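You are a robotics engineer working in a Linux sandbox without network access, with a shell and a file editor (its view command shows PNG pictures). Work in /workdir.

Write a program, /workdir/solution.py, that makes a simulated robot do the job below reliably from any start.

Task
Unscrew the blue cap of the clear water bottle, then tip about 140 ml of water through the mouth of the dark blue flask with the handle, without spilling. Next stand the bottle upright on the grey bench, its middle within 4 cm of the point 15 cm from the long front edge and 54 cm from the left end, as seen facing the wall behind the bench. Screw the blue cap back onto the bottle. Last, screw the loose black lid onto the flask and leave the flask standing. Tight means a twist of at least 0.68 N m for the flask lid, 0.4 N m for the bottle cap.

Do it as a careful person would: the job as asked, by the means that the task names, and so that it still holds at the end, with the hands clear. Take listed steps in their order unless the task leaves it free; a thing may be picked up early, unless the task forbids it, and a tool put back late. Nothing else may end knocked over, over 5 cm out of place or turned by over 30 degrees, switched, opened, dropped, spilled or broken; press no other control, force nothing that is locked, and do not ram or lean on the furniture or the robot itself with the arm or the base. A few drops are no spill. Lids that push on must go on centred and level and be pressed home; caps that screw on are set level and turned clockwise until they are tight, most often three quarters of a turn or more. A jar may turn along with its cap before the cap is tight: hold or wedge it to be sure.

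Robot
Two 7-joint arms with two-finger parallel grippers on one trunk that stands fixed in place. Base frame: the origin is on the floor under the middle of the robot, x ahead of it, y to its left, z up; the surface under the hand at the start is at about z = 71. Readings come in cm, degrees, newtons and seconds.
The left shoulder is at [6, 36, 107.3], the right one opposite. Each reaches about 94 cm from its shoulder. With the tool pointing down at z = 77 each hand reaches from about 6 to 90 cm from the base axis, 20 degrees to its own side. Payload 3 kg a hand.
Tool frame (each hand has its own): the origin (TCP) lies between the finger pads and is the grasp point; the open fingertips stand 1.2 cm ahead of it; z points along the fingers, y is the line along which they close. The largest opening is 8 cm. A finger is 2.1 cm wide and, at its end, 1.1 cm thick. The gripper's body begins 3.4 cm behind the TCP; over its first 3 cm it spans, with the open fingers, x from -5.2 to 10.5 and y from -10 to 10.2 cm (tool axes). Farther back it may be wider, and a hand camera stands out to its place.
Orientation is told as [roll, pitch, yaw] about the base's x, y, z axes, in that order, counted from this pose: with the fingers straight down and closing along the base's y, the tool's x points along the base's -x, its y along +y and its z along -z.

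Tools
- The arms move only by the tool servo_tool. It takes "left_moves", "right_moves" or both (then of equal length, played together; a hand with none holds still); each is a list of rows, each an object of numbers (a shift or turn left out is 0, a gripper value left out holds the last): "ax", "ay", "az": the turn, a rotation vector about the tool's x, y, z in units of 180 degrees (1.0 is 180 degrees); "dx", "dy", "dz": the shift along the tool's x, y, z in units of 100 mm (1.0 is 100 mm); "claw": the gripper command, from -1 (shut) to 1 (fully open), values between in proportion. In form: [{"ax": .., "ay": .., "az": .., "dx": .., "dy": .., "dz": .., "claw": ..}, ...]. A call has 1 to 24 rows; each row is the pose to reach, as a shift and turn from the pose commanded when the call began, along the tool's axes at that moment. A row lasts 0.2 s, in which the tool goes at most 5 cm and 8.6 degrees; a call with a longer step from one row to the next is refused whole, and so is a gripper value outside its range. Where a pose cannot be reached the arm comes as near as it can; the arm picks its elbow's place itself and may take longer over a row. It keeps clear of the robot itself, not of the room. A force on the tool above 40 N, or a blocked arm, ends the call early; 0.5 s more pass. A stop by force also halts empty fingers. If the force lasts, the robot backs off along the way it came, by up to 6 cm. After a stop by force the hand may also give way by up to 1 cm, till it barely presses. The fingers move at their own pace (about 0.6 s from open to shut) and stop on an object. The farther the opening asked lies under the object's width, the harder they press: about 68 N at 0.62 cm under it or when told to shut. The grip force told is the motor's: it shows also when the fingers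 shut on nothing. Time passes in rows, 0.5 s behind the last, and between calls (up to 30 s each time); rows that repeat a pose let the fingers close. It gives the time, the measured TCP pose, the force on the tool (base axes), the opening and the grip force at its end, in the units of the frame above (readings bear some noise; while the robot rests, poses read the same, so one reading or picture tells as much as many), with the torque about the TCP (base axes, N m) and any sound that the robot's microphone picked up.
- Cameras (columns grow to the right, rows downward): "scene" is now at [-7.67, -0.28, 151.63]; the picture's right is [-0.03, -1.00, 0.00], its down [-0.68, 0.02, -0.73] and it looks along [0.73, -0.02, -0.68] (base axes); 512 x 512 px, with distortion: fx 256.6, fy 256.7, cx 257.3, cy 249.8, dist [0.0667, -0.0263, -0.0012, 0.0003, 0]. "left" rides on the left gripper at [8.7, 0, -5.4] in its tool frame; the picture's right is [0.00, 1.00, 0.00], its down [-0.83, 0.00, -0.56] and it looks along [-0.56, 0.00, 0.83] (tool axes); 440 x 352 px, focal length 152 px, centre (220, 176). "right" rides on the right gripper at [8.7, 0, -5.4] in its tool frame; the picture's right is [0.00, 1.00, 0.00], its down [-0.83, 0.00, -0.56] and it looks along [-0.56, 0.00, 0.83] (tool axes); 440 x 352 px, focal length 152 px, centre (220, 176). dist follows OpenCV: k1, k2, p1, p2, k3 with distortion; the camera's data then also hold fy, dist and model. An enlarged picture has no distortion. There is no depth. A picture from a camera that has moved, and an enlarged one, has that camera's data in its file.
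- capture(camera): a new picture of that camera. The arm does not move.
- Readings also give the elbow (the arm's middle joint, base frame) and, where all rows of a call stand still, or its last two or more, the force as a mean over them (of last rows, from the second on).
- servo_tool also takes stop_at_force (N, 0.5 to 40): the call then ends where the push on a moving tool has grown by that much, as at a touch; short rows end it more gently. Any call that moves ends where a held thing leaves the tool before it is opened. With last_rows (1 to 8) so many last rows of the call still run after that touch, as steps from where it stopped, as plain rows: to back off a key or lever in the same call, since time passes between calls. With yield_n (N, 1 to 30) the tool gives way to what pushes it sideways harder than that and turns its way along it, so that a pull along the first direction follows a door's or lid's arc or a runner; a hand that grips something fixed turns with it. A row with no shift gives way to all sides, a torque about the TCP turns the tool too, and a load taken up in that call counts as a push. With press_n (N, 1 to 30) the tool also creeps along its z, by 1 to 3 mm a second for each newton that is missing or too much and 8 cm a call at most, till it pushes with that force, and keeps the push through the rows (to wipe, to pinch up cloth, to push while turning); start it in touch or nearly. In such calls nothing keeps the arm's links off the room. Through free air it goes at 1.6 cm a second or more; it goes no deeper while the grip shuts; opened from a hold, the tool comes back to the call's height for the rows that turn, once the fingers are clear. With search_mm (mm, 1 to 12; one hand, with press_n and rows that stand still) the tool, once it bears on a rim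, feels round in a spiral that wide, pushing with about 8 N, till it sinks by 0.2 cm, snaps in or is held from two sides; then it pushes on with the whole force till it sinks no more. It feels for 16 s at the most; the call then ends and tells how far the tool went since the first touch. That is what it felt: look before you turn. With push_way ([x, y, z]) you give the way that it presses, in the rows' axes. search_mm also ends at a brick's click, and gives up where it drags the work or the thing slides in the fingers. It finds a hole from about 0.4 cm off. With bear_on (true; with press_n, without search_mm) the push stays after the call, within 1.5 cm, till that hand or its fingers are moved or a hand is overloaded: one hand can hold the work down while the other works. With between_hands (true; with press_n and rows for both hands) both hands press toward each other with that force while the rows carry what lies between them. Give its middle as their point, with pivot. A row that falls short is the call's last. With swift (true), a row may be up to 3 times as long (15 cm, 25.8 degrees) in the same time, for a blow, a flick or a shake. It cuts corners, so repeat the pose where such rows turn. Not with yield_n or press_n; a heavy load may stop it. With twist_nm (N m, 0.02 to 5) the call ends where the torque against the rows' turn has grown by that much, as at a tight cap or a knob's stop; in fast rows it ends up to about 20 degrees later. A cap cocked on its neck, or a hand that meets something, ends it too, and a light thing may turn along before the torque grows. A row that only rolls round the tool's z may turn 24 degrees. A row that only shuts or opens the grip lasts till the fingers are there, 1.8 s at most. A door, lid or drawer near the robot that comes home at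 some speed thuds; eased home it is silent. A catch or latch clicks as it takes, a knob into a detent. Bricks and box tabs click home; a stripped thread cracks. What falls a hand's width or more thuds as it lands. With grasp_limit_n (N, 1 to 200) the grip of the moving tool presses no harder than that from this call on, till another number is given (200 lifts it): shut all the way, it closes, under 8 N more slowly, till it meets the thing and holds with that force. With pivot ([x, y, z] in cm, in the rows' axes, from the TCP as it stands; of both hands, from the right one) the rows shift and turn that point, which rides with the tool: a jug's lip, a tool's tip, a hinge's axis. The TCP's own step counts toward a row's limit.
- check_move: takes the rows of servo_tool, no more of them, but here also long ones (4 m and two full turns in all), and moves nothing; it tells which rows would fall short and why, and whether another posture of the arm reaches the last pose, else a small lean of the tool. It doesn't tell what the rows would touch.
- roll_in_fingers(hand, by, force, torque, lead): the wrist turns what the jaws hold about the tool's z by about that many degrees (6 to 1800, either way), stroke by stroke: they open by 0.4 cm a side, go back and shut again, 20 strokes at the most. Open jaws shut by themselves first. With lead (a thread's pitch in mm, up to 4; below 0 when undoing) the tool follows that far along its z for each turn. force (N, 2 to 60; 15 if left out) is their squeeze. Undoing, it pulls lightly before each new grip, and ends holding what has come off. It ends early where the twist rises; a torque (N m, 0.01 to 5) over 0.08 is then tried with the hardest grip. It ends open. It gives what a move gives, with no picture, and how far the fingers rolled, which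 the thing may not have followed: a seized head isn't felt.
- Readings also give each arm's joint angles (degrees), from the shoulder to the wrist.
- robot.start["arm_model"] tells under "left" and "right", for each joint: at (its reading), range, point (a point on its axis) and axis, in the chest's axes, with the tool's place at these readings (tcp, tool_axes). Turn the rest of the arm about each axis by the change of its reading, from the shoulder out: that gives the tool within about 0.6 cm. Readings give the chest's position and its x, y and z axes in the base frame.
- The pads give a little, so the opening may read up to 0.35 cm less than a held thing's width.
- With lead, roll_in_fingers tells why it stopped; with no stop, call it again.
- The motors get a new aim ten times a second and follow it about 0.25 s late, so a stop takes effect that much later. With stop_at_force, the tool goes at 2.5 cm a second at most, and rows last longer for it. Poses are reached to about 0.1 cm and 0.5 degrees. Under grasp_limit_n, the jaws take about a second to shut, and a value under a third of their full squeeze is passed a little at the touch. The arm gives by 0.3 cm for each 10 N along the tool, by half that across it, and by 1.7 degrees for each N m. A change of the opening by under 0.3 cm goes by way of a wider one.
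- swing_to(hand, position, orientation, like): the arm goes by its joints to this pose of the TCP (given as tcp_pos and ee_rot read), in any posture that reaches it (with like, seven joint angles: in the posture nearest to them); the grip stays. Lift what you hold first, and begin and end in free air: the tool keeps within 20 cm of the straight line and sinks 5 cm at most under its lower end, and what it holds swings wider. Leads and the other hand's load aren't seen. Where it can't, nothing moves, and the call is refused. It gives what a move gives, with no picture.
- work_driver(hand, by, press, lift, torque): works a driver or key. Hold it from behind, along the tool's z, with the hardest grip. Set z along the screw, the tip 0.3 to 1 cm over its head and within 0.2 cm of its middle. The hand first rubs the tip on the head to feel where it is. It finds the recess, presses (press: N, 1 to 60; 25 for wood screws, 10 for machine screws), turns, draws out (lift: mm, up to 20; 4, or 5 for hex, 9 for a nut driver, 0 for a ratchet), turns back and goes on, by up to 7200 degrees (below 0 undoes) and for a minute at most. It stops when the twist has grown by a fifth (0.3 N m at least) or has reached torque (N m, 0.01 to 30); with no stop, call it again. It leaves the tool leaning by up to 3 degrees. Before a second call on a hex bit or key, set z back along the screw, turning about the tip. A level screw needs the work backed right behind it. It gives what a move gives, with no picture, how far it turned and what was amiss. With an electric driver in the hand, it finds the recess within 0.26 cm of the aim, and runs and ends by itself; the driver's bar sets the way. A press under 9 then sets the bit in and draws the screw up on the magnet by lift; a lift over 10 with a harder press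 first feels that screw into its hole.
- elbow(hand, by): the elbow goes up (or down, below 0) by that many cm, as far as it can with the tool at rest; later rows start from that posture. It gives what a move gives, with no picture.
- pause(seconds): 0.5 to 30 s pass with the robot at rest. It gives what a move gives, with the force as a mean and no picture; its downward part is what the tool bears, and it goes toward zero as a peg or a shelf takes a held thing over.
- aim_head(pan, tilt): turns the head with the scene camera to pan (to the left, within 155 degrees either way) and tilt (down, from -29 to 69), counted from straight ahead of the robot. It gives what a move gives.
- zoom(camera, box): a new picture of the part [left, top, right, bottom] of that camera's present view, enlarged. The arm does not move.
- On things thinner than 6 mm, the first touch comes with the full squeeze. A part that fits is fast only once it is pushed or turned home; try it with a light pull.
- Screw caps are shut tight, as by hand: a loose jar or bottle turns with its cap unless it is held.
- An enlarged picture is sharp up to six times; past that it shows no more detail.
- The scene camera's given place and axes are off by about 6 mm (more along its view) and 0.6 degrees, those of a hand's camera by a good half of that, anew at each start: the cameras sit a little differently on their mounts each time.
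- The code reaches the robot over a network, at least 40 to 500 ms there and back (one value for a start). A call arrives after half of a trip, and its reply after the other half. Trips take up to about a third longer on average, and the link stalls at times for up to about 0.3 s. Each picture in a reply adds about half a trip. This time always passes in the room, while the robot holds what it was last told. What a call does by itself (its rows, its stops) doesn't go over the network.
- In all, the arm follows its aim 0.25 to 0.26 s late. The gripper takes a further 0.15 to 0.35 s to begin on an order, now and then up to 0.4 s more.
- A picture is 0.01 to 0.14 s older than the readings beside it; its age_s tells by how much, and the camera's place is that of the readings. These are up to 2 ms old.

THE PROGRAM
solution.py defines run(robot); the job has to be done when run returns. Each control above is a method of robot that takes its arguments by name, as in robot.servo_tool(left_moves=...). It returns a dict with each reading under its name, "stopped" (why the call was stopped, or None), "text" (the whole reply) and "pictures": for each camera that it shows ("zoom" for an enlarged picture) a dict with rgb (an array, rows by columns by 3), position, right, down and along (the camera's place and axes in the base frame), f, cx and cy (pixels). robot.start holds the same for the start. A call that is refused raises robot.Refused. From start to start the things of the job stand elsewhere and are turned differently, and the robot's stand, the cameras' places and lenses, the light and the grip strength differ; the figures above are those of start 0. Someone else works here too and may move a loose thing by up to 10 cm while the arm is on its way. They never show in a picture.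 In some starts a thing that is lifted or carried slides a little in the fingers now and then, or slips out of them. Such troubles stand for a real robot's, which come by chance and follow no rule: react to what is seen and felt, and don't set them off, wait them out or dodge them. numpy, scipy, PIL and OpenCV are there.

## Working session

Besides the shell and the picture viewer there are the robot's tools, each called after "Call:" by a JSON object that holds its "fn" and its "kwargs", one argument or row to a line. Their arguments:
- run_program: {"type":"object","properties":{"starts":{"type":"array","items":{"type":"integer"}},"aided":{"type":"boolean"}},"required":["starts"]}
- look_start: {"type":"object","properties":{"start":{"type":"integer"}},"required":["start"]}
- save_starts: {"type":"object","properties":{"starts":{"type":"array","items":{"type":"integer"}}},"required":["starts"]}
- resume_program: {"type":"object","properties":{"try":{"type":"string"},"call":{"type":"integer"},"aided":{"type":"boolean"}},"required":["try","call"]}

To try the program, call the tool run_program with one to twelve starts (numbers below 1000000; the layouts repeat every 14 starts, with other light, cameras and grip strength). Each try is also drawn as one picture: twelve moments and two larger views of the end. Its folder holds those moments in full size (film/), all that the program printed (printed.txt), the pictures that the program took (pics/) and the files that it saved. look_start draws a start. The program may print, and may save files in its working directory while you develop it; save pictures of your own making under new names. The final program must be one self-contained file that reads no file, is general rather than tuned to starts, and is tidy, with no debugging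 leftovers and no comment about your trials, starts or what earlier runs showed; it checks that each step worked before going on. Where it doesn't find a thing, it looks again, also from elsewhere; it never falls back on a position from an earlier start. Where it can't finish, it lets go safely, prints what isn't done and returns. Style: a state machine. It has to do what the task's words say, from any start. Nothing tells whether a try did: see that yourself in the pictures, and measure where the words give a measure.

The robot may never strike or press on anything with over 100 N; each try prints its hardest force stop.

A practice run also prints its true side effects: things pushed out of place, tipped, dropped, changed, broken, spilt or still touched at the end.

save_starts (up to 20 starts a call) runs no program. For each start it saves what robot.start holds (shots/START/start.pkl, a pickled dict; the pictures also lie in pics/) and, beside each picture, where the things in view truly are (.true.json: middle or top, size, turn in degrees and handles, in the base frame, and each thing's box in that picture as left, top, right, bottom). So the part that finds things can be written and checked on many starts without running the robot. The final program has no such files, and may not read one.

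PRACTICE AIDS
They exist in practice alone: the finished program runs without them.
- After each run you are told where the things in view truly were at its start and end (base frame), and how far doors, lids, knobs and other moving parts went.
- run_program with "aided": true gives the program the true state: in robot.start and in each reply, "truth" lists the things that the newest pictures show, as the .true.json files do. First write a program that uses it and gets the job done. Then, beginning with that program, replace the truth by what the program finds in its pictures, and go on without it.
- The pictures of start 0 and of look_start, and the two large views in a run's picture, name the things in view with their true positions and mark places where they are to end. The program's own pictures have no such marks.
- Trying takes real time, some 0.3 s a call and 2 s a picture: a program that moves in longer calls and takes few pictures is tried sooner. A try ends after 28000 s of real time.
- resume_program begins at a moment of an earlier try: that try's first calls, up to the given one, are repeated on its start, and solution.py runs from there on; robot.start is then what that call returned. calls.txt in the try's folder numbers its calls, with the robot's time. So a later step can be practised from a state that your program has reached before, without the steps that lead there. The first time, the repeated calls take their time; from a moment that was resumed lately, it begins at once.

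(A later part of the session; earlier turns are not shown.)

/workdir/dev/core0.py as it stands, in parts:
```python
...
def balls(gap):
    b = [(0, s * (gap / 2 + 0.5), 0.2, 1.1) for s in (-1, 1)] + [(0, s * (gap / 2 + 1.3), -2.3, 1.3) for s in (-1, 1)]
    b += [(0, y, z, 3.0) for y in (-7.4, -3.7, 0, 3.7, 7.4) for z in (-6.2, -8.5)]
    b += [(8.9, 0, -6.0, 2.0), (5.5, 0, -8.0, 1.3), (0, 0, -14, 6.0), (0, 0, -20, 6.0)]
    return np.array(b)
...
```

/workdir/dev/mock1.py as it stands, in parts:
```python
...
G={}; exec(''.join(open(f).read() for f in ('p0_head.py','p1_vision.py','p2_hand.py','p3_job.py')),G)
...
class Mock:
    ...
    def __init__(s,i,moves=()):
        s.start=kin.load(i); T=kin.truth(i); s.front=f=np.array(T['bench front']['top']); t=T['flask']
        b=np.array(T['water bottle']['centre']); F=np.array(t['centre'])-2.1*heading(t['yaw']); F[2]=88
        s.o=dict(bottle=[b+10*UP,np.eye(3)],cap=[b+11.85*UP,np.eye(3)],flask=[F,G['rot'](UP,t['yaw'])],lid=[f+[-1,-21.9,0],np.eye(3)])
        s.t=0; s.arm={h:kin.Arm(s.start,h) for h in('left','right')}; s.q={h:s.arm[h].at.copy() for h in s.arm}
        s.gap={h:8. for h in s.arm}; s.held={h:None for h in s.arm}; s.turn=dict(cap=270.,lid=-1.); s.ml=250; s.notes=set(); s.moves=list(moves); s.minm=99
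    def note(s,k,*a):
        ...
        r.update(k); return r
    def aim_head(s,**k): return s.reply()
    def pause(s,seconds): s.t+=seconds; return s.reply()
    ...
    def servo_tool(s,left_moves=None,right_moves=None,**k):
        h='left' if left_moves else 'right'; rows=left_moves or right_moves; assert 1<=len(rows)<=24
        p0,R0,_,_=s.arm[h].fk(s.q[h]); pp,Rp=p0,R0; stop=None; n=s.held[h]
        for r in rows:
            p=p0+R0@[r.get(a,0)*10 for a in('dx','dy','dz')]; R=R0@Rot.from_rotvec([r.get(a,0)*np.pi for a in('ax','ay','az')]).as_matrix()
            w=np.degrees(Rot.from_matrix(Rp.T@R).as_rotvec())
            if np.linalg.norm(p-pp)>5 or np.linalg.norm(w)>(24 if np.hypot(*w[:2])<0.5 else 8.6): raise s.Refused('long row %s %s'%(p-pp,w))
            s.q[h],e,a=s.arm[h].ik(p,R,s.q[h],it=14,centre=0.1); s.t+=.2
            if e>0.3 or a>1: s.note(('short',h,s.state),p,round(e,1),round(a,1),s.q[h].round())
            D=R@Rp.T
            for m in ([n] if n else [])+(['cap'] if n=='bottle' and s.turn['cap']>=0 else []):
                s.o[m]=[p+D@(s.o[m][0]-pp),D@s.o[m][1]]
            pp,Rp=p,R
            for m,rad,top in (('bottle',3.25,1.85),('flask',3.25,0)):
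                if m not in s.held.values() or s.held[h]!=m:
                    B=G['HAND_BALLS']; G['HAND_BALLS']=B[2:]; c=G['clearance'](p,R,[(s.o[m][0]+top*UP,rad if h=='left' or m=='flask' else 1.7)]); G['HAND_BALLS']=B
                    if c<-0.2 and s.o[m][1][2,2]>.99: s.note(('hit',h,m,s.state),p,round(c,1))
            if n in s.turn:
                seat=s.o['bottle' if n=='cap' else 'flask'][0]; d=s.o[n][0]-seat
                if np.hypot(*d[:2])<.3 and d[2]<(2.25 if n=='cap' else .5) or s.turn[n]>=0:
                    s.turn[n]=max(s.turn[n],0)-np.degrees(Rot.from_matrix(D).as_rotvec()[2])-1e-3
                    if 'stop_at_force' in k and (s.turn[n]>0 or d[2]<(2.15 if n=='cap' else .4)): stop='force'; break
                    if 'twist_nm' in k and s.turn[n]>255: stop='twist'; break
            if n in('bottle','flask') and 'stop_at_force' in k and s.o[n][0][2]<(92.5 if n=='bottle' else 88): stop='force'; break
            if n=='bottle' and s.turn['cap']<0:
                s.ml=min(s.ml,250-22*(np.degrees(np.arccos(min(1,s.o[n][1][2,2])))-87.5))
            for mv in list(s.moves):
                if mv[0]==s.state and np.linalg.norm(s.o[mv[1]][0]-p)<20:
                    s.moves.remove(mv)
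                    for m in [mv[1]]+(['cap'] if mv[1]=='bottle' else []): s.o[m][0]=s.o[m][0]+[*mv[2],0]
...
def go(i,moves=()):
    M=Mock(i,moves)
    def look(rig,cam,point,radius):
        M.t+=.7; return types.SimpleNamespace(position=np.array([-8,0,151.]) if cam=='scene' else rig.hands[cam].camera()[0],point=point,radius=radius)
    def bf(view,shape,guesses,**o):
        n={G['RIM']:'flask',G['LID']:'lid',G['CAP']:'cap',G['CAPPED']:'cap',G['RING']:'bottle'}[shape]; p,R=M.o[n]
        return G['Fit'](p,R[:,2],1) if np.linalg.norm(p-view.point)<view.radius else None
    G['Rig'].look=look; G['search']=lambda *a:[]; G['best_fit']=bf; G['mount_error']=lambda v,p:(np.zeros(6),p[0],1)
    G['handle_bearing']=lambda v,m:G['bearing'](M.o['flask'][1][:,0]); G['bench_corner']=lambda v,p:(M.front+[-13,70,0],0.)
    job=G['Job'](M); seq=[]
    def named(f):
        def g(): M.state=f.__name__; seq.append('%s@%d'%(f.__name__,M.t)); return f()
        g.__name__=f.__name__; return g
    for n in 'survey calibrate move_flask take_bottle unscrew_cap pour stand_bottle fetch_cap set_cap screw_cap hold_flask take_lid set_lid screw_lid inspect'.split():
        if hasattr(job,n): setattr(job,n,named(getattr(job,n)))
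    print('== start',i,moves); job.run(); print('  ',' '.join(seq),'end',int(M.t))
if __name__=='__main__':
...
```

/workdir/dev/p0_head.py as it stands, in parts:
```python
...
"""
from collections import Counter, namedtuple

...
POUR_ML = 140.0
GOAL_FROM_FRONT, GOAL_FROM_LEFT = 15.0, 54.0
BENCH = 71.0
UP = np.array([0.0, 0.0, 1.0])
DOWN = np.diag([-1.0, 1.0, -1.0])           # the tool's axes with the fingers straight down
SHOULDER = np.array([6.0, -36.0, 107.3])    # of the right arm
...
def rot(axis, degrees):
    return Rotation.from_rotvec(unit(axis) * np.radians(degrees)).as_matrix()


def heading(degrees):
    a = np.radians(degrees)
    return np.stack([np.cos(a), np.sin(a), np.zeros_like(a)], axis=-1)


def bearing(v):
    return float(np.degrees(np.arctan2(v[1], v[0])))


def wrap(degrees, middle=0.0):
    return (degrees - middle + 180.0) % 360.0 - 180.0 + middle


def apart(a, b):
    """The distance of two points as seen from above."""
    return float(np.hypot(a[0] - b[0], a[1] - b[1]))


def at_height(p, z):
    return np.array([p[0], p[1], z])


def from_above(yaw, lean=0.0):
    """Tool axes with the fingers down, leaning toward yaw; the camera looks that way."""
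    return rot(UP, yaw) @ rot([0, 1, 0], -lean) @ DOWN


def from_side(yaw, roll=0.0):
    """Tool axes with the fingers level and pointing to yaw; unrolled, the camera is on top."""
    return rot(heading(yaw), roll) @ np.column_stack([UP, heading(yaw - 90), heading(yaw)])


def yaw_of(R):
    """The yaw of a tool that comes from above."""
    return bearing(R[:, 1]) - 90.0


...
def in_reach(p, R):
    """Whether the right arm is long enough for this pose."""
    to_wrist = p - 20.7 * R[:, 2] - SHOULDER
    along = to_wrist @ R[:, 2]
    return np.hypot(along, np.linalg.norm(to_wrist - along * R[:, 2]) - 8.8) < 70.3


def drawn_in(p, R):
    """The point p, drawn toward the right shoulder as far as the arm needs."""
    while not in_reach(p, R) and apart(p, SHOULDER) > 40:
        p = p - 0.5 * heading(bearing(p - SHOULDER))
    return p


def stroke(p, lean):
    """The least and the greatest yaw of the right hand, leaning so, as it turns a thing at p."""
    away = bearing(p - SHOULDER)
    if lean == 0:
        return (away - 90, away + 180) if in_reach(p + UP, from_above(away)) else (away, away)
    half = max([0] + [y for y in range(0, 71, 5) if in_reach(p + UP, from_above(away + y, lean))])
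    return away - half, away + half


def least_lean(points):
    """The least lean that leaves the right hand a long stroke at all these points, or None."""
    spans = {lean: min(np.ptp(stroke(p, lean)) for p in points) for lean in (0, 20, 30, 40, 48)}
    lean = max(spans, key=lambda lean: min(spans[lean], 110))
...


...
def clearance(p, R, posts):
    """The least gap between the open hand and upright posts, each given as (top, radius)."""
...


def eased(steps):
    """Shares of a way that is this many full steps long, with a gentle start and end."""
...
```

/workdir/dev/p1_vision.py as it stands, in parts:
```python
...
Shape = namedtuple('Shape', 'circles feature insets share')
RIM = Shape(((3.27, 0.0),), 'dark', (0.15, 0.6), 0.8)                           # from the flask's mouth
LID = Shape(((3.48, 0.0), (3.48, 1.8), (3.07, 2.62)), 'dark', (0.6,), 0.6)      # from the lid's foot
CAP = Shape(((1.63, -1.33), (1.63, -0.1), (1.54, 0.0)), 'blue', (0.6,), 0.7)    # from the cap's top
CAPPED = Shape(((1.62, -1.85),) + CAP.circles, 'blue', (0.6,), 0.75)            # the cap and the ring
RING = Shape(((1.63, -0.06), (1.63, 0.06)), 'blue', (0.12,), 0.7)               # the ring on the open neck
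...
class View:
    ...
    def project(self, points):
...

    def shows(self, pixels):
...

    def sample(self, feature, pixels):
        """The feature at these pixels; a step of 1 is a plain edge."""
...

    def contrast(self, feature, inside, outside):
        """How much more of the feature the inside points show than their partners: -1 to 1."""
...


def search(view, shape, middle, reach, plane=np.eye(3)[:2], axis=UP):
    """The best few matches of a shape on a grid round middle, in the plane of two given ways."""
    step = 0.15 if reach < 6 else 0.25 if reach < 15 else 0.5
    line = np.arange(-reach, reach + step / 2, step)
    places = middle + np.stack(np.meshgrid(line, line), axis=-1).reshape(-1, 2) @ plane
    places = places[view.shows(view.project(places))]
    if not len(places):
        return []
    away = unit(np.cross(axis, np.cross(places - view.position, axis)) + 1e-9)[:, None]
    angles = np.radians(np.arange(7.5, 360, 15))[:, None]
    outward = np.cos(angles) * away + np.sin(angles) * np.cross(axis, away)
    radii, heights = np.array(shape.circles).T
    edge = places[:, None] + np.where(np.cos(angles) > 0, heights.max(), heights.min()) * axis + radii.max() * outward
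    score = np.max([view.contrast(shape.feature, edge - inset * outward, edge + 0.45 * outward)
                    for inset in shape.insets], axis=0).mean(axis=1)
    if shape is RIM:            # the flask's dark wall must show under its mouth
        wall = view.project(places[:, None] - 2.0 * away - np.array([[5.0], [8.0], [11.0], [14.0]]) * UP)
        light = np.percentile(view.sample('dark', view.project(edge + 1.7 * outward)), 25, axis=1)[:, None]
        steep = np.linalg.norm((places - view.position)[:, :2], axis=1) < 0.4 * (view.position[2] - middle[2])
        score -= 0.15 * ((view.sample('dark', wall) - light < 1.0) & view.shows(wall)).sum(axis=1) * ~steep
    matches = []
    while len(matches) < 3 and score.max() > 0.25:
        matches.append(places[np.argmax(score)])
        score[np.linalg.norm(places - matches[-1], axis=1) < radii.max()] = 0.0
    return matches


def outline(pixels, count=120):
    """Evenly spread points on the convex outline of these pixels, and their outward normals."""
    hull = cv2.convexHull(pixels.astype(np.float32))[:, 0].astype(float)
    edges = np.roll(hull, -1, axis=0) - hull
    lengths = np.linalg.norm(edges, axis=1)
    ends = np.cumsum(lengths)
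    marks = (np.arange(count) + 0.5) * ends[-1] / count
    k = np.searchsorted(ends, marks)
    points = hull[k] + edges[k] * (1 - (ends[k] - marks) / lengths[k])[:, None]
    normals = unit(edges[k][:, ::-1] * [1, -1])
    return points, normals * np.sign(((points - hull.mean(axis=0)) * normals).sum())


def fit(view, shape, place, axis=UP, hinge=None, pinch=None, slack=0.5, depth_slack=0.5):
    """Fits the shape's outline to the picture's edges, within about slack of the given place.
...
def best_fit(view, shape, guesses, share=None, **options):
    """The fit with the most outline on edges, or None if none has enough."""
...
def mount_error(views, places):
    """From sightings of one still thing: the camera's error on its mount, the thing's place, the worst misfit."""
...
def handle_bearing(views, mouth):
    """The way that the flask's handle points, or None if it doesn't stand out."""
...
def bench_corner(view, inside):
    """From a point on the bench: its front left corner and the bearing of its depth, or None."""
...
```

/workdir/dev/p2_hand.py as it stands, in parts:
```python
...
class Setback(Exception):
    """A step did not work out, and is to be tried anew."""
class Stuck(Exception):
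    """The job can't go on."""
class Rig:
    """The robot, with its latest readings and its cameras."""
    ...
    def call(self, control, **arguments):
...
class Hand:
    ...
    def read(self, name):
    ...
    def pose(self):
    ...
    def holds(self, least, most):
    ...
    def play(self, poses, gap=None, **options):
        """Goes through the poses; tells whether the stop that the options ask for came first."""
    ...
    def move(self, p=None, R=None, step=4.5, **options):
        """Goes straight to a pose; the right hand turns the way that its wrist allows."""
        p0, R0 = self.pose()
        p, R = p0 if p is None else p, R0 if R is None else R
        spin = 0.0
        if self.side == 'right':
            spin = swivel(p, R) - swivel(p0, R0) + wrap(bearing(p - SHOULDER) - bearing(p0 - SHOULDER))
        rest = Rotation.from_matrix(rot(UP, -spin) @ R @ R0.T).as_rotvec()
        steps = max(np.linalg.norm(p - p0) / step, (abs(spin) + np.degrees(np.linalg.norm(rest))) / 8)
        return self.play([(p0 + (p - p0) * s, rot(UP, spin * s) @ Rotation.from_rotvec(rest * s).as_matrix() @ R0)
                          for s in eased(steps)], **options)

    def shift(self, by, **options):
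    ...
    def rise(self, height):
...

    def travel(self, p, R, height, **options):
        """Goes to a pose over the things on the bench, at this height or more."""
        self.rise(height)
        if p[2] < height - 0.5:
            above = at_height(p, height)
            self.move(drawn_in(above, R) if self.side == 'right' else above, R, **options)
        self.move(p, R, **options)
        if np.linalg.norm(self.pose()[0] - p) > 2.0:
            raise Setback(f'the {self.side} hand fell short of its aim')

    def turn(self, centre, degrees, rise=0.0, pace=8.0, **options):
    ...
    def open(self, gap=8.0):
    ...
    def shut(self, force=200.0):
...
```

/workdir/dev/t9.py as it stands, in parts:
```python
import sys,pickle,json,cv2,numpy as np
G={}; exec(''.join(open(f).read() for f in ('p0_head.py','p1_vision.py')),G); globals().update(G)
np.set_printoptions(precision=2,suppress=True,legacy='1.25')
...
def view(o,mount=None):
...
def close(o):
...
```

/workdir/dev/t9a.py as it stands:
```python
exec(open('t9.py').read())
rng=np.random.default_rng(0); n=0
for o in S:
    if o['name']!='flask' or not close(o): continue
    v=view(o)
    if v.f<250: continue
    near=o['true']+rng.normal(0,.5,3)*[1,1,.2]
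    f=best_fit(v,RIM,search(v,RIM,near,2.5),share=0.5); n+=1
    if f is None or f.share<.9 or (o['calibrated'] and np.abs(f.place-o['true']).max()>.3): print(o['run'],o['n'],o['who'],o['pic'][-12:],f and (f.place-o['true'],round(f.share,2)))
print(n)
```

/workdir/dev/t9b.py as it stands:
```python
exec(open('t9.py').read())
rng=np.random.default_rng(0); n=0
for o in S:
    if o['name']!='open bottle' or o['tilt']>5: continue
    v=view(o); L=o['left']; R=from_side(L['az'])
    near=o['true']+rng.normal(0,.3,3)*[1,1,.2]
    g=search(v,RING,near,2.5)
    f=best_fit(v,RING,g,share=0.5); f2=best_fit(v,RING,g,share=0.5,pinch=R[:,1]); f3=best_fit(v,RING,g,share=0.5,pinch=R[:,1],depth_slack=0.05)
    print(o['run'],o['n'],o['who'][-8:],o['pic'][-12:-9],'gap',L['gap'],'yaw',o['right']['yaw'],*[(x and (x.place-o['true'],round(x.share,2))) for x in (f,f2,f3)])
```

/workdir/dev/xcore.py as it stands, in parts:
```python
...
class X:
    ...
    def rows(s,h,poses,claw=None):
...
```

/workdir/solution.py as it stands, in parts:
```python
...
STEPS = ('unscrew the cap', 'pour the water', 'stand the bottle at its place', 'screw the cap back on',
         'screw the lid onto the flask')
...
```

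View /tmp/a.png

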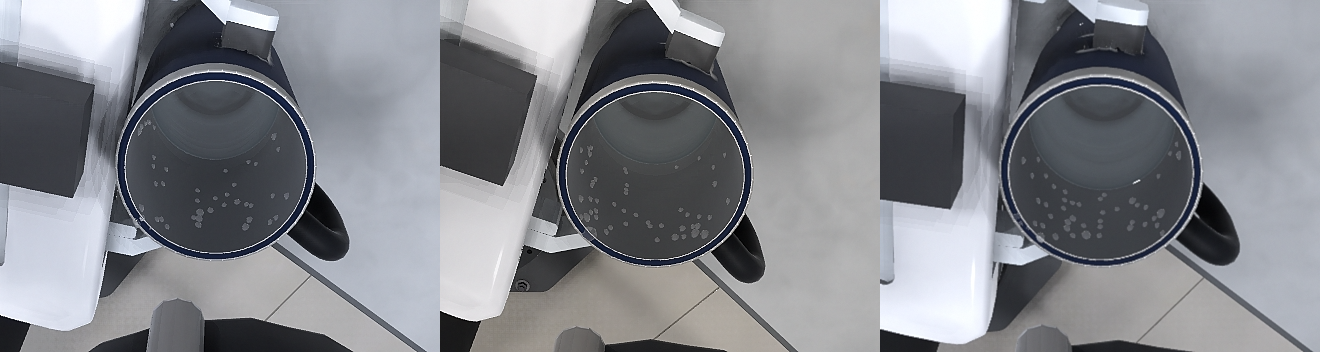

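```bash
cd /workdir/dev && python3 - <<'EOF'
s=open('p1_vision.py').read()
a=s.index("    score = np.max([view.contrast"); b=s.index('def outline(')
s=s[:a]+'''    doubt = np.zeros(len(places))
    if shape is RIM and reach > 15:     # from afar, the dark wall under it tells the rim from the lid
        wall = view.project(places[:, None] - 2.0 * away - np.array([[5.0], [8.0], [11.0], [14.0]]) * UP)
        light = np.percentile(view.sample('dark', view.project(edge + 1.7 * outward)), 25, axis=1)[:, None]
        doubt = 0.15 * ((view.sample('dark', wall) - light < 1.0) & view.shows(wall)).sum(axis=1)
    matches = []
    for inset in shape.insets:
        band = edge - inset * outward
        score = view.contrast(shape.feature, band, edge + 0.45 * outward)
        if inset < 0.3:                 # a thin band also stands out from what is inside it
            score = (score + view.contrast(shape.feature, band, band - 0.4 * outward)) / 2
        score = score.mean(axis=1) - doubt
        for _ in range(3):
            if score.max() > 0.25:
                matches.append((score.max(), places[np.argmax(score)]))
                score[np.linalg.norm(places - matches[-1][1], axis=1) < radii.max()] = 0.0
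    return [place for _, place in sorted(matches, key=lambda match: -match[0])]


'''+s[b:]
open('p1_vision.py','w').write(s)
EOF
time python3 t9a.py; python3 t9b.py | sed 's/array//g' | grep None
cat > t9d.py <<'EOF'
exec(open('t9.py').read())
rng=np.random.default_rng(0); n=0
# wide searches, and the tilted ring
for o in S:
    v=view(o)
    if o['name']=='open bottle' and o['tilt']>5:
        L=o['left']; R=from_side(L['az'],L['tilt']); near=np.array(L['p'])+10*R[:,0]+.3*R[:,2]
        g=search(v,RING,near,3.5,R.T[[0,2]],R[:,0])
        f=best_fit(v,RING,g,share=.5,axis=R[:,0],pinch=R[:,1])
        c=o['true']-10*UP+10*R[:,0]
        print(o['run'],o['n'],L['tilt'],f and (R.T@(f.place-L['p']),R.T@(f.place-c),round(f.share,2)),o['share'])
EOF
python3 t9d.py | sed 's/array//g'; ls *.py
```

```text
102 159 set_lid>set_on 189_zoom.png (array([0.21, 0.19, 0.9 ]), 0.51)
106 218 set_lid>set_on 257_zoom.png None
152
100 80 55.1 (([11.6 , -0.01,  0.24]), ([ 0.12, -0.04,  0.01]), 1.0) 1.0
100 89 54.9 (([10.64, -0.03,  0.27]), ([0.1 , 0.02, 0.08]), 1.0) 0.98
100 98 54.7 (([10.62,  0.01,  0.19]), ([ 0.07, -0.02,  0.03]), 1.0) 0.97
100 101 69.9 (([10.62,  0.1 ,  0.32]), ([-0.02,  0.03,  0.03]), 1.0) 1.0
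100 103 83.2 (([10.54,  0.05,  0.23]), ([-0.07,  0.1 ,  0.02]), 0.89) 0.9
100 105 89.3 (([10.56,  0.06,  0.26]), ([0.05, 0.04, 0.07]), 0.77) 0.77
100 107 90.9 (([10.58,  0.03,  0.25]), ([0.01, 0.08, 0.08]), 0.72) 0.72
100 109 93.2 (([10.58,  0.08,  0.15]), ([ 0.02,  0.12, -0.02]), 0.73) 0.73
102 76 54.9 (([11.54, -0.17,  0.32]), ([-0.02, -0.17,  0.03]), 1.0) 1.0
102 79 69.9 (([11.47, -0.13,  0.39]), ([-0.12, -0.12,  0.09]), 1.0) 1.0
102 81 83.5 (([11.45, -0.07,  0.29]), ([-0.12, -0.04, -0.  ]), 0.83) 0.83
102 83 88.6 (([11.43, -0.05,  0.39]), ([-0.16, -0.05,  0.13]), 0.76) 0.76
102 85 90.8 (([11.47, -0.07,  0.4 ]), ([-0.13, -0.05,  0.1 ]), 0.74) 0.74
102 87 92.9 (([11.45, -0.07,  0.3 ]), ([-0.17, -0.05,  0.02]), 0.72) 0.72
106 101 54.5 (([ 8.31, -0.04,  0.16]), ([-0.1 ,  0.01, -0.02]), 1.0) 0.98
106 104 70.1 (([8.28, 0.04, 0.2 ]), ([-0.13,  0.07,  0.05]), 1.0) 1.0
106 106 84.2 (([8.3 , 0.1 , 0.15]), ([-0.18,  0.11, -0.04]), 0.8) 0.8
106 108 89.8 (([8.33, 0.11, 0.24]), ([-0.13,  0.07,  0.08]), 0.75) 0.75
106 110 92.2 (([8.35, 0.1 , 0.19]), ([-0.12,  0.15,  0.06]), 0.74) 0.74
106 112 94.0 (([8.34, 0.1 , 0.22]), ([-0.1 ,  0.15,  0.08]), 0.68) None
106 114 96.0 (([8.35, 0.06, 0.2 ]), ([-0.08,  0.06,  0.08]), 0.67) None
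106 116 98.2 (([8.3 , 0.21, 0.23]), ([-0.08,  0.25,  0.09]), 0.62) None
106 118 99.8 (([8.14, 0.13, 0.3 ]), ([-0.27,  0.13,  0.17]), 0.81) None
106 120 101.9 None None
106 122 103.9 None 0.71
106 124 106.2 None 1.0
106 126 108.1 None 0.96
109 89 55.0 (([11.23,  0.06,  0.36]), ([-0.22,  0.11,  0.03]), 1.0) 1.0
109 92 69.7 (([11.2 ,  0.17,  0.27]), ([-0.25,  0.22, -0.09]), 1.0) 1.0
109 94 83.2 (([11.3 ,  0.25,  0.24]), ([-0.17,  0.24, -0.09]), 0.8) 0.8
109 96 89.2 (([11.32,  0.28,  0.33]), ([-0.19,  0.32, -0.04]), 0.75) 0.75
109 98 91.3 (([11.34,  0.24,  0.24]), ([-0.07,  0.28, -0.09]), 0.68) None
109 100 93.1 (([11.38,  0.22,  0.24]), ([-0.05,  0.21, -0.1 ]), 0.67) None
core0.py
dbg.py
e1.py
e2.py
e3.py
e4.py
k1.py
k2.py
k3.py
kin.py
mock0.py
mock1.py
p0_head.py
p1_vision.py
p2_hand.py
p3_job.py
set9.py
sh.py
t1.py
t2.py
t3.py
t4.py
t5.py
t6.py
t7.py
t9.py
t9a.py
t9b.py
t9c.py
t9d.py
xcore.py
real	0m21.541s
user	0m20.906s
sys	0m0.813s
```

```bash
cd /workdir/dev && cat > t9c.py <<'EOF'
exec(open('t9.py').read())
for o in S:
    if (o['run'],o['n']) in (('102',159),('106',218),('112',19),('100',82),('100',13)):
        v=view(o); f=fit(v,RIM,o['true'] if o['calibrated'] else search(v,RIM,o['true'],2.5)[0]); 
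        away=bearing(f.place-v.position)
        print(o['run'],o['n'],f.place-o['true'],f.share)
        rs=np.arange(2.5,3.85,0.1); print('    ',rs)
        for a in (0,90,180,270):
            pts=f.place+rs[:,None]*heading(away+a)
            d=v.sample('dark',v.project(pts)[None])[0]; print('%4d'%a,(d-d.min()).round(1))
EOF
python3 t9c.py
```

```text
100 82 [-0.02 -0.1   0.21] 0.95
     [2.5 2.6 2.7 2.8 2.9 3.  3.1 3.2 3.3 3.4 3.5 3.6 3.7 3.8]
   0 [0.6 0.7 0.7 0.7 0.7 0.4 0.9 0.8 0.8 1.  1.1 0.2 0.  0. ]
  90 [0.7 0.6 0.6 0.7 0.7 0.1 1.8 2.2 0.  0.3 0.3 0.3 0.3 0.3]
 180 [1.2 1.2 1.2 1.2 1.2 0.7 2.5 2.4 0.  0.7 1.8 1.8 1.8 0.8]
 270 [1.  0.9 0.9 0.9 1.  0.4 2.1 2.3 0.  0.1 0.  0.  0.  0. ]
102 159 [ 0.07 -0.11  0.26] 1.0
     [2.5 2.6 2.7 2.8 2.9 3.  3.1 3.2 3.3 3.4 3.5 3.6 3.7 3.8]
   0 [1.6 1.7 1.7 1.7 1.7 1.3 2.4 2.4 0.4 0.  0.  0.  0.  0. ]
  90 [1.4 1.4 1.4 1.3 1.3 1.  2.1 2.5 0.3 0.  0.  0.  0.  0. ]
 180 [1.4 1.4 1.3 1.2 1.2 0.8 2.4 2.3 0.  0.6 0.6 2.3 2.4 2.5]
 270 [1.1 1.1 1.  1.  0.9 0.4 2.1 2.3 0.  1.5 1.3 1.3 1.3 1.8]
106 218 [ 0.09 -0.04  0.08] 1.0
     [2.5 2.6 2.7 2.8 2.9 3.  3.1 3.2 3.3 3.4 3.5 3.6 3.7 3.8]
   0 [1.6 1.6 1.6 1.6 1.6 1.1 1.9 2.4 0.5 0.  0.  0.  0.  0. ]
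  90 [1.7 1.7 1.7 1.6 1.5 1.  1.4 2.5 0.4 0.6 0.1 0.  0.  0. ]
 180 [1.4 1.3 1.3 1.3 1.3 0.8 1.9 2.4 0.  0.7 0.9 2.  2.5 2.5]
 270 [1.9 1.9 1.9 1.8 1.7 1.2 1.6 2.7 1.  0.7 0.4 0.3 0.  0.1]
112 19 [-0.24  0.16 -0.14] 1.0
     [2.5 2.6 2.7 2.8 2.9 3.  3.1 3.2 3.3 3.4 3.5 3.6 3.7 3.8]
   0 [1.9 1.9 1.9 1.9 1.9 1.  1.5 2.3 0.4 0.  0.  0.  0.  0. ]
  90 [1.1 1.1 1.1 1.  1.  0.3 1.6 2.1 0.  0.2 0.2 0.1 0.1 0. ]
 180 [0.2 0.1 0.1 0.  0.  0.  2.9 2.8 0.3 1.3 1.8 2.8 2.7 2.7]
 270 [1.1 1.1 1.1 1.1 1.  0.4 1.7 2.2 0.  1.3 2.4 2.4 2.5 2.4]
```

```bash
cd /workdir/dev && python3 - <<'EOF'
s=open('p1_vision.py').read()
s=s.replace('''        score = view.contrast(shape.feature, band, edge + 0.45 * outward)
        if inset < 0.3:                 # a thin band also stands out from what is inside it
            score = (score + view.contrast(shape.feature, band, band - 0.4 * outward)) / 2
        score = score.mean(axis=1) - doubt
''','''        beside = (-0.2, 0.2) if inset < 0.3 and step < 0.3 else (inset + 0.45,)     # a thin band has two sides
        score = np.mean([view.contrast(shape.feature, band, band + b * outward) for b in beside], axis=(0, 2)) - doubt
''').replace("step = 0.15 if reach < 6 else 0.25 if reach < 15 else 0.5","step = 0.1 if reach < 6 else 0.2 if reach < 15 else 0.5").replace("(0.15, 0.6), 0.8)","(0.12, 0.6), 0.8)")
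open('p1_vision.py','w').write(s)
EOF
time python3 t9a.py; python3 t9b.py | sed 's/array//g' | grep None;  python3 t9d.py | sed 's/array//g' | grep -c None
cat > t9e.py <<'EOF'
exec(open('t9.py').read())
import time
rng=np.random.default_rng(0); n=0; t=time.time()
SH={'flask':RIM,'lid':LID,'bottle':CAPPED,'open bottle':RING}
for o in S:
    if o['name'] not in SH or o['tilt']>3 or (o['name']=='lid' and o['right']['force']>5 if o['right'] else 0): continue
    sh=SH[o['name']]; v=view(o)
    for reach in (13,) if close(o) else (13,40):
        near=o['true']+rng.uniform(-1,1,3)*[7,7,.1]
        f=best_fit(v,sh,search(v,sh,near,reach)); n+=1
        if f is None or apart(f.place,o['true'])>2: print(o['run'],o['n'],o['name'],o['who'],reach,o['pic'][-12:],o['share'],f and (f.place-o['true'],round(f.share,2)))
print(n,(time.time()-t)/n)
EOF
python3 t9e.py
```

```text
152
10
100 6 flask survey>go_to_lookout 13 007_zoom.png None None
100 9 flask survey>locate>go_to_lookout 13 011_zoom.png None None
100 200 flask set_lid>set_on 13 236_zoom.png 0.86 None
100 206 flask set_lid>set_on 13 242_zoom.png None None
100 206 flask set_lid>set_on 40 242_zoom.png None None
100 214 flask set_lid>set_on 40 251_zoom.png 0.83 None
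100 218 flask set_lid>set_on 13 255_zoom.png 0.83 None
100 226 flask set_lid>set_on 40 264_zoom.png 0.88 None
102 24 lid move_flask>find_handle>watch 13 029_zoom.png 0.93 (array([ 0.44, -1.97,  1.72]), 0.93)
102 24 lid move_flask>find_handle>watch 40 029_zoom.png 0.93 (array([ 0.42, -1.97,  1.74]), 0.93)
102 159 flask set_lid>set_on 13 189_zoom.png None None
102 160 flask set_lid>set_on 13 190_zoom.png 0.87 None
103 6 flask survey>go_to_lookout 13 007_zoom.png None None
103 6 flask survey>go_to_lookout 40 007_zoom.png None None
103 9 flask survey>locate>go_to_lookout 13 011_zoom.png None None
103 9 flask survey>locate>go_to_lookout 40 011_zoom.png None None
103 10 flask survey>locate>go_to_lookout 13 012_zoom.png None None
103 11 flask survey>locate>go_to_lookout 13 013_zoom.png 0.98 (array([ 0.25, -2.55, -0.55]), 1.0)
103 11 flask survey>locate>go_to_lookout 40 013_zoom.png 0.98 (array([ 0.15, -2.4 , -0.46]), 0.99)
112 49 flask calibrate 13 060_zoom.png None None
325 0.36243929056020885
real	0m25.874s
user	0m23.213s
sys	0m2.667s
```

```bash
cd /workdir/dev && python3 - <<'EOF'
s=open('p1_vision.py').read()
a=s.index("    for inset in shape.insets:"); b=s.index("        for _ in range(3):\n            if score.max()")
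s=s[:a]+'''    for inset in shape.insets:
        if inset < 0.3:                 # a thin band stands out on both sides
            bands = [edge - (inset + off) * outward for off in ((0.0,) if step < 0.15 else (-0.1, 0.0, 0.1))]
            score = np.max([sum(view.contrast(shape.feature, band, band + side * outward) for side in (-0.2, 0.2)) / 2
                            for band in bands], axis=0)
        else:
            score = view.contrast(shape.feature, edge - inset * outward, edge + 0.45 * outward)
        score = score.mean(axis=1) - doubt
'''+s[b:]
open('p1_vision.py','w').write(s)
EOF
python3 t9e.py; cd ..; python3 tile.py /tmp/a.png 3 440 runs/009_start100/pics/007_zoom.png runs/009_start103/pics/007_zoom.png runs/009_start103/pics/012_zoom.png
```

```text
100 6 flask survey>go_to_lookout 13 007_zoom.png None None
100 9 flask survey>locate>go_to_lookout 13 011_zoom.png None None
100 206 flask set_lid>set_on 13 242_zoom.png None None
100 206 flask set_lid>set_on 40 242_zoom.png None None
100 214 flask set_lid>set_on 40 251_zoom.png 0.83 None
100 218 flask set_lid>set_on 13 255_zoom.png 0.83 None
100 226 flask set_lid>set_on 40 264_zoom.png 0.88 None
102 6 flask survey>go_to_lookout 40 007_zoom.png 0.95 (array([ 1.97, -0.77,  0.1 ]), 0.95)
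102 24 lid move_flask>find_handle>watch 13 029_zoom.png 0.93 (array([ 0.44, -1.97,  1.72]), 0.93)
102 24 lid move_flask>find_handle>watch 40 029_zoom.png 0.93 (array([ 0.42, -1.97,  1.74]), 0.93)
103 6 flask survey>go_to_lookout 13 007_zoom.png None None
103 6 flask survey>go_to_lookout 40 007_zoom.png None None
103 9 flask survey>locate>go_to_lookout 13 011_zoom.png None None
103 9 flask survey>locate>go_to_lookout 40 011_zoom.png None None
103 10 flask survey>locate>go_to_lookout 13 012_zoom.png None None
103 11 flask survey>locate>go_to_lookout 13 013_zoom.png 0.98 (array([ 0.25, -2.55, -0.55]), 1.0)
103 11 flask survey>locate>go_to_lookout 40 013_zoom.png 0.98 (array([ 0.15, -2.4 , -0.46]), 0.99)
325 0.49250975682185244
```

View /tmp/a.png

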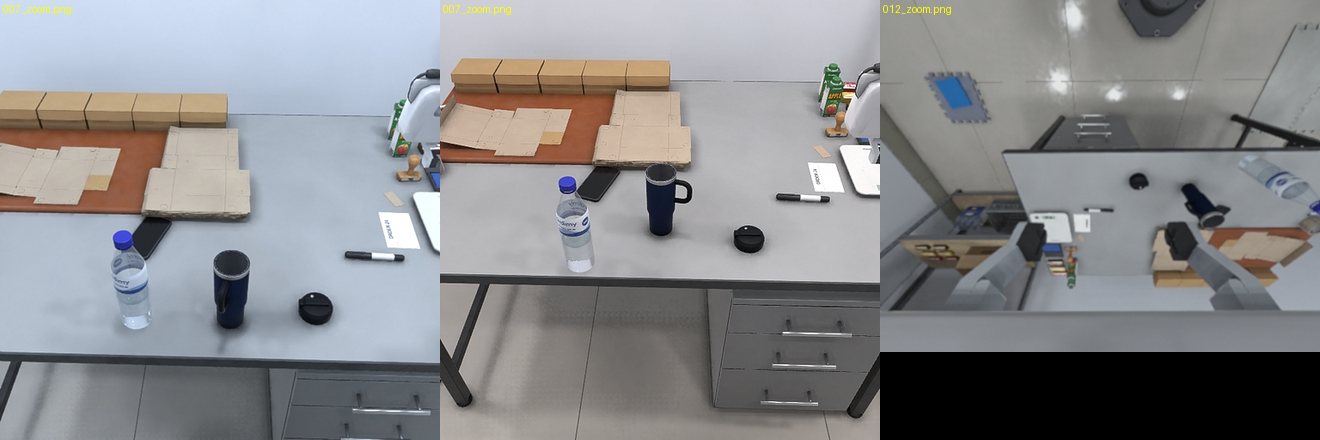

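```bash
cd /workdir/dev && cat > t9c.py <<'EOF'
exec(open('t9.py').read())
for o in S:
    if o['name']=='flask' and not close(o):
        v=view(o); g=search(v,RIM,np.array([62,2,88.]),40)
        print(o['run'],o['n'],int(v.f/np.linalg.norm(v.position-o['true'])*10)/10,[((x-o['true'])[:2].round(1).tolist(),[round(fit(v,RIM,x,slack=s).share,2) for s in (.5,.2)]) for x in g])
EOF
python3 t9c.py | cut -c1-260
```

```text
100 6 6.4 [([-0.7, 0.4], [0.76, 0.71]), ([-10.2, -13.6], [0.53, 0.53]), ([-4.2, 0.4], [0.27, 0.28])]
100 9 6.4 [([-0.7, 0.4], [0.67, 0.77]), ([-10.2, -13.6], [0.53, 0.54]), ([-4.2, 0.4], [0.28, 0.27])]
100 202 6.6 [([36.3, -5.9], [0.28, 0.3]), ([-0.2, 0.1], [0.85, 0.86]), ([11.3, 15.6], [0.39, 0.39])]
100 206 6.6 [([35.8, -6.4], [0.33, 0.35]), ([11.3, 15.6], [0.42, 0.41]), ([-0.2, 0.1], [0.76, 0.77])]
100 209 6.6 [([-0.2, 0.1], [0.93, 0.92]), ([11.3, 15.6], [0.4, 0.42]), ([-16.7, 8.6], [0.24, 0.28])]
100 214 6.6 [([25.8, -5.4], [0.36, 0.39]), ([35.8, -5.9], [0.29, 0.28]), ([-0.2, 0.1], [0.79, 0.8])]
100 218 6.6 [([34.8, -6.4], [0.3, 0.3]), ([-0.2, 0.1], [0.82, 0.82]), ([11.3, 15.6], [0.39, 0.38])]
100 222 6.6 [([35.3, -5.9], [0.32, 0.32]), ([-0.2, 0.1], [0.82, 0.82]), ([11.3, 15.6], [0.39, 0.4])]
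100 226 6.6 [([-0.2, 0.1], [0.96, 0.82]), ([34.8, -5.4], [0.21, 0.3]), ([11.3, 15.6], [0.4, 0.41])]
102 6 6.4 [([2.1, -0.8], [0.95, 0.95]), ([-12.4, -15.8], [0.56, 0.56]), ([-1.4, -1.2], [0.27, 0.27]), ([2.1, -0.8], [0.95, 0.95])]
102 162 6.8 [([1.9, -1.4], [0.89, 0.9]), ([-13.6, 8.1], [0.28, 0.28]), ([36.4, -5.4], [0.27, 0.29])]
103 6 5.2 [([-1.1, -0.2], [0.68, 0.62]), ([-21.1, -17.2], [0.48, 0.47]), ([-8.1, -0.7], [0.26, 0.28])]
103 9 5.2 [([-1.1, -0.2], [0.64, 0.71]), ([-21.1, -17.2], [0.48, 0.5]), ([-8.1, -0.2], [0.27, 0.25])]
103 11 2.1 [([-0.1, -1.2], [0.98, 0.98]), ([11.4, 21.8], [0.35, 0.35]), ([-4.1, 4.3], [0.48, 0.48])]
106 6 5.9 [([-0.7, 1.0], [0.92, 0.91]), ([-15.7, -20.0], [0.59, 0.6]), ([-4.7, 0.0], [0.27, 0.21])]
109 6 6.6 [([1.6, -0.2], [0.98, 0.94]), ([-10.9, 0.3], [0.18, 0.15]), ([-5.4, -10.7], [0.52, 0.5])]
112 6 6.5 [([1.0, 1.0], [0.95, 0.93]), ([-6.0, 0.5], [0.28, 0.29]), ([-4.0, -20.5], [0.5, 0.49])]
```

```bash
cd /workdir && grep -hE "screw_(cap|lid)>screw_down R" runs/009_start109/printed.txt runs/009_start102/printed.txt runs/009_start100/printed.txt | sed -E 's/^([0-9]+) t[0-9]+ screw_([a-z]+)>screw_down R n([0-9]+) (press=6 twist=0.2)? ?.*\[[-0-9.]+, [-0-9.]+, ([0-9.]+)\] yaw ([-0-9]+) lean.*Tz ([-0-9.]+) gap ([0-9.]+).*/\2:n\3 z\5 y\6 T\7/' | tr '\n' '|' | cut -c1-3000
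```

```text
cap:n1 z94.21 y227 T0.03|cap:n14 z94.07 y92 T-0.01|cap:n14 z93.94 y-24 T-0.33|cap:n1 z93.93 y-26 T0.2|cap:n1 z93.93 y-30 T0.46|cap:n1 z93.93 y-31 T0.54|cap:n1 z93.93 y-33 T0.51|cap:n1 z93.93 y-34 T0.58|cap:n1 z93.93 y-36 T0.62|cap:n1 z93.93 y-36 T-0.01|cap:n4 z100.85 y-36 T-0.01|lid:n1 z90.34 y220 T0.05|lid:n14 z90.18 y85 T0.05|lid:n14 z90.02 y-50 T0.04|lid:n18 z89.98 y61 T-0.47|lid:n1 z89.98 y59 T0.66|lid:n1 z89.98 y57 T0.8|lid:n1 z89.98 y55 T0.72|lid:n1 z89.98 y53 T0.91|lid:n1 z89.98 y52 T1.0|lid:n1 z90.0 y50 T0.04|lid:n4 z97.0 y50 T0.0|cap:n1 z94.46 y233 T-0.03|cap:n14 z94.31 y98 T0.02|cap:n14 z94.17 y-20 T-0.35|cap:n1 z94.18 y-21 T0.24|cap:n1 z94.18 y-24 T0.44|cap:n1 z94.17 y-26 T0.45|cap:n1 z94.17 y-27 T0.51|cap:n1 z94.17 y-29 T0.6|cap:n1 z94.17 y-31 T0.63|cap:n1 z94.16 y-31 T-0.04|cap:n4 z101.03 y-31 T-0.01|lid:n1 z90.62 y224 T-0.02|lid:n14 z90.46 y85 T0.04|lid:n13 z90.3 y-44 T0.09|lid:n18 z90.18 y20 T-0.26|lid:n1 z90.16 y18 T0.6|lid:n1 z90.16 y15 T0.68|lid:n1 z90.16 y12 T0.92|lid:n1 z90.16 y11 T0.99|lid:n1 z90.16 y9 T0.04|lid:n4 z97.16 y9 T0.0|cap:n1 z94.46 y227 T0.03|cap:n14 z94.3 y92 T0.02|cap:n14 z94.16 y-25 T-0.3|cap:n1 z94.16 y-27 T0.35|cap:n1 z94.16 y-29 T0.46|cap:n1 z94.16 y-31 T0.5|cap:n1 z94.15 y-33 T0.52|cap:n1 z94.15 y-34 T0.56|cap:n1 z94.15 y-35 T0.59|cap:n1 z94.15 y-37 T0.61|cap:n1 z94.16 y-37 T0.02|cap:n4 z101.38 y-37 T0.0|
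```

```bash
cd /workdir/dev && cp p3_job.py p3_job_v1.txt && python3 - <<'EOF'
s=open('p0_head.py').read()
s=s.replace('''    half = max([0] + [y for y in range(0, 71, 5) if in_reach(p + UP, from_above(away + y, lean))])
    return away - half, away + half
''','''    half = max([0] + [y for y in range(0, 71, 5) if in_reach(p + UP, from_above(away + y, lean))])
    return max(away - half, lean - 50.0), away + half      # any lower, and the wrist nears the left arm
''')
open('p0_head.py','w').write(s)
s=open('p2_hand.py').read()
s=s.replace('''        return self.play([(p0 + (p - p0) * s, rot(UP, spin * s) @ Rotation.from_rotvec(rest * s).as_matrix() @ R0)
                          for s in eased(steps)], **options)
''','''        stopped = self.play([(p0 + (p - p0) * s, rot(UP, spin * s) @ Rotation.from_rotvec(rest * s).as_matrix() @ R0)
                             for s in eased(steps)], **options)
        if not stopped and np.linalg.norm(self.pose()[0] - p) > max(0.8, step / 2):
            raise Setback(f'the {self.side} hand fell short of its aim')
        return stopped
''').replace('''        self.move(p, R, **options)
        if np.linalg.norm(self.pose()[0] - p) > 2.0:
            raise Setback(f'the {self.side} hand fell short of its aim')
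''','''        self.move(p, R)
''').replace("def travel(self, p, R, height, **options):","def travel(self, p, R, height):").replace("else above, R, **options)","else above, R)")
open('p2_hand.py','w').write(s)
EOF
cat > p3_job.py <<'EOF'


# ---------------------------------------------------------------- the job

STANDING = {RIM: BENCH + 17.0, LID: BENCH, CAPPED: BENCH + 23.35, RING: BENCH + 21.5, CAP: BENCH + 1.4}
NAMES = {RIM: 'flask', LID: 'lid', CAPPED: 'bottle', RING: 'open bottle', CAP: 'cap'}
RIGHT_OVERHEAD, LEFT_OVERHEAD = BENCH + 28.5, BENCH + 37.0      # the hands pass over everything here
LOOKOUTS = [{'left': (52, 54, 116), 'right': (48, -32, 114)},
            {'left': (42, 36, 120), 'right': (58, -14, 118)},
            {'left': (60, 68, 112), 'right': (38, -42, 112)}]
LEFT_ASIDE = np.array([54.0, 46.0, LEFT_OVERHEAD])

BOTTLE_YAW, POUR_YAW, FLASK_YAW = -70.0, -55.0, -65.0           # the ways that the left fingers point
BOTTLE_GRIP_HEIGHT, FLASK_GRIP_HEIGHT, BOTTLE_LIFT = 10.0, 12.5, 3.0
BODY_WIDTH = (5.3, 7.0)                                         # the fingers' gap on the bottle or the flask
RING_TO_MOUTH, NECK_RADIUS, PITCH = 1.5, 1.3, 0.3
NEWTONS_PER_ML, ML_PER_DEGREE = 0.00981, 22.0
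# At each tilt of the bottle, how far its lip stays before and above the middle of the flask's mouth.
LIP_TILT = (0.0, 30.0, 55.0, 70.0, 80.0, 87.0, 95.0, 110.0)
LIP_BACK = (15.0, 10.0, 4.5, 0.8, 0.4, 0.3, 0.3, 0.3)
LIP_HEIGHT = (9.0, 8.5, 6.5, 4.2, 2.8, 1.9, 1.6, 1.6)

# A thing that screws on: its shape alone and in place, and the shape of its seat; its height over the
# seat when set on and when tight; the TCP's height over it; the fingers' gaps; the twist to be reached.
Closure = namedtuple('Closure', 'alone placed seat set_on tight grip width opening twist')
BOTTLE_CAP = Closure(CAP, CAPPED, RING, 2.15, 1.85, -0.15, (2.7, 3.6), 4.6, 0.58)
FLASK_LID = Closure(LID, LID, RIM, 0.4, 0.05, 2.0, (6.4, 7.4), 8.0, 0.95)

OPEN, POUR, STAND, RECAP, CLOSE = STEPS = (
    'unscrew the cap', 'pour the water', 'stand the bottle at its place', 'screw the cap back on',
    'screw the lid onto the flask')


class Job:
    """The state machine: each state is a method that returns the next state, or None at the end."""

    def __init__(self, robot):
        self.rig = Rig(robot)
        self.left, self.right = self.rig.hands['left'], self.rig.hands['right']
        self.places = {}            # where each shape was last seen
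        self.top = CAPPED           # the shape that the top of the bottle shows
        self.handle = None          # the bearing of the flask's handle
        self.goal = None            # where the bottle is to stand
        self.work_spot = None       # where both hands can work on the flask
        self.lean = 0               # of the right hand against what it holds
        self.in_right = None        # the held thing in the right tool frame: (place, axis)
        self.ring_in_left = None    # the ring of the held bottle in the left tool frame
        self.squeeze = 30.0         # on the soft bottle
        self.full_weight = None     # of the bottle before the pour
        self.last_tilt = None       # the farthest that the bottle has been tipped
        self.poured = None          # in ml, once the pour is over
        self.done = set()

    # ------------------------------------------------------------ finding things

    def see(self, shape, reach, camera='right', near=None, share=None):
        """Looks for a shape near where it was, and notes its place. Returns the view, or None."""
        near = self.places[shape] if near is None else near
        view = self.rig.look(camera, near, shape.circles[0][0] + reach)
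        rough = camera != 'right' or reach > 5
        found = best_fit(view, shape, ([] if rough else [near]) + search(view, shape, near, reach),
                         share=share or (min(shape.share, 0.63) if rough else shape.share),
                         pinch=self.left.pose()[1][:, 1] if shape is RING else None)
        if found is None or abs(found.place[2] - near[2]) > (3.0 if rough else 1.5):
            return None
        ray = found.place - view.position
        self.places[shape] = view.position + ray * (near[2] - view.position[2]) / ray[2] if rough else found.place
        return view

    def measure(self, shape):
        """A close look with the right camera, and a wider one if the thing isn't there: its place."""
        if not (self.see(shape, 2.5) or (self.see(shape, 13) and self.see(shape, 2.5))):
            self.locate(shape)
            raise Setback(f'the {NAMES[shape]} was not where it had been')
        return self.places[shape]

    def locate(self, shape):
        """Searches the bench for a standing shape, with each camera and from several places."""
        middle = np.array([62.0, 2.0, STANDING[shape]])
        if self.see(shape, 40, 'scene', middle):
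            return
        for lookout in LOOKOUTS:
            self.go_to_lookout(lookout)
            if any(self.see(shape, 40, camera, middle) for camera in ('scene', 'right', 'left')):
                return
        raise Stuck(f'the {NAMES[shape]} is nowhere to be seen')

    def go_to_lookout(self, lookout):
        """Takes the right hand up and aside, and the left one too if it isn't at work."""
        self.right.travel(np.array(lookout['right'], float), from_above(0), RIGHT_OVERHEAD)
        if self.left.pose()[1][2, 2] < -0.9:
            self.left.travel(np.array(lookout['left'], float), DOWN, LEFT_OVERHEAD)

    def watch(self, shape, yaw, height, short=2.0):
        """Takes the right hand to where its camera, looking toward yaw, sees the shape from above."""
        R = from_above(yaw)
        self.right.travel(drawn_in(self.places[shape] + height * UP - short * heading(yaw), R), R, RIGHT_OVERHEAD)
        return self.measure(shape)

    def find_handle(self, yaw):
        views = []
        for turn in (0, -70, 60):
            mouth = self.watch(RIM, yaw + turn, 16)
            views.append(self.rig.look('right', mouth - 3 * UP, 10))
            self.handle = handle_bearing(views, mouth)
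            if self.handle is not None:
                return
        raise Setback("the flask's handle was not seen")

    def bottle(self):
        return self.places[self.top]

    def posts(self, flask=False):
        """The things that are in a hand's way."""
        posts = [(at_height(self.bottle(), STANDING[CAPPED]), 3.3)]
        if flask:
            posts += [(self.places[RIM], 3.3), (self.places[RIM] + 5.6 * heading(self.handle) - 1.3 * UP, 1.8)]
        return posts

    # ------------------------------------------------------------ taking things and letting them go

    def reach_down(self, shape, R, grip, heights, force):
        """Takes a standing thing from above, with a look from each height on the way down."""
        place = self.places[shape]
        self.right.travel(drawn_in(place + (grip + heights[0]) * UP, R), R, RIGHT_OVERHEAD)
        for height in heights[1:] + (0.0,):
            if apart(self.measure(shape), place) > 2.5:
                raise Setback(f'the {NAMES[shape]} has been moved')
            place = self.places[shape]
            aim = place + (grip + height) * UP
            if self.right.move(drawn_in(aim, R) if height else aim, R, step=2.0, stop_at_force=8):
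                raise Setback(f'the fingers met something beside the {NAMES[shape]}')
        self.right.shut(force)

    def reach_in(self, shape, R, height, force):
        """Takes a standing thing from the side with the left hand, while the right camera watches."""
        place, way = self.places[shape], R[:, 2]
        self.left.travel(at_height(place - 6 * way, LEFT_OVERHEAD), R, LEFT_OVERHEAD)
        for back in (11.0, 5.5, 0.3):
            if apart(self.measure(shape), place) > (2.0 if back > 10 else 1.0):
                raise Setback(f'the {NAMES[shape]} has been moved')
            place = self.places[shape]
            aim = at_height(place - back * way, BENCH + height)
            if back > 10:
                self.left.move(aim, R)
            elif self.left.move(aim, R, step=2.0, stop_at_force=8):
                raise Setback(f'the fingers met something beside the {NAMES[shape]}')
        if apart(self.measure(shape), place) > 0.6:
            raise Setback(f'the {NAMES[shape]} has been moved')
        self.left.shut(force)
        if not self.left.holds(*BODY_WIDTH):
            raise Setback(f'the left hand missed the {NAMES[shape]}')

    def free_right(self):
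        """Opens the right hand and lifts it clear."""
        self.in_right = None
        if self.right.read('finger_gap') < 7.7:
            self.right.open()
        self.right.rise(RIGHT_OVERHEAD)

    def free_left(self):
        """Opens the left hand, draws it back and takes it aside, once the right one is out of its way."""
        self.ring_in_left = None
        if self.left.read('finger_gap') < 7.7:
            self.left.open()
        p, R = self.left.pose()
        if R[2, 2] < -0.9 or np.linalg.norm(p - LEFT_ASIDE) < 2:
            return
        nearest = min(apart(q, p) for q in (self.bottle(), self.places[RIM]))
        if p[2] < BENCH + 20 and nearest < 9:
            self.left.shift((nearest - 10.5) * R[:, 2], step=2.5)
        if apart(self.right.pose()[0], self.left.pose()[0]) < 25:
            self.go_to_lookout(LOOKOUTS[0])
        self.left.travel(LEFT_ASIDE, R, LEFT_OVERHEAD)

    def note_held(self, place, axis=UP):
        p, R = self.right.pose()
        self.in_right = R.T @ (place - p) * [1, 0, 1], R.T @ axis

    def held(self):
        """The place and the axis of the thing in the right hand."""
        p, R = self.right.pose()
        return p + R @ self.in_right[0], R @ self.in_right[1]

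    def check_held(self, closure):
        """Looks whether the cap or lid has slid or turned in the fingers, and notes it."""
        (place, axis), R = self.held(), self.right.pose()[1]
        view = self.rig.look('right', place, closure.alone.circles[0][0] + 1.8)
        guesses = [place + R @ slide for slide in ([0, 0, 0], [0, 0, 0.6], [0.6, 0, 0], [-0.6, 0, 0])]
        found = best_fit(view, closure.alone, guesses, share=0.5, axis=axis, hinge=R[:, 1])
        if found:
            turned = found.axis @ axis < np.cos(np.radians(5))
            if turned or np.linalg.norm(found.place - place) > 0.35:
                self.note_held(found.place, found.axis if turned else axis)

    def note_ring(self, ring):
        p, R = self.left.pose()
        self.ring_in_left = R.T @ (ring - p)

    def ring(self):
        p, R = self.left.pose()
        return p + R @ self.ring_in_left

    def check_ring(self, reach=4.0):
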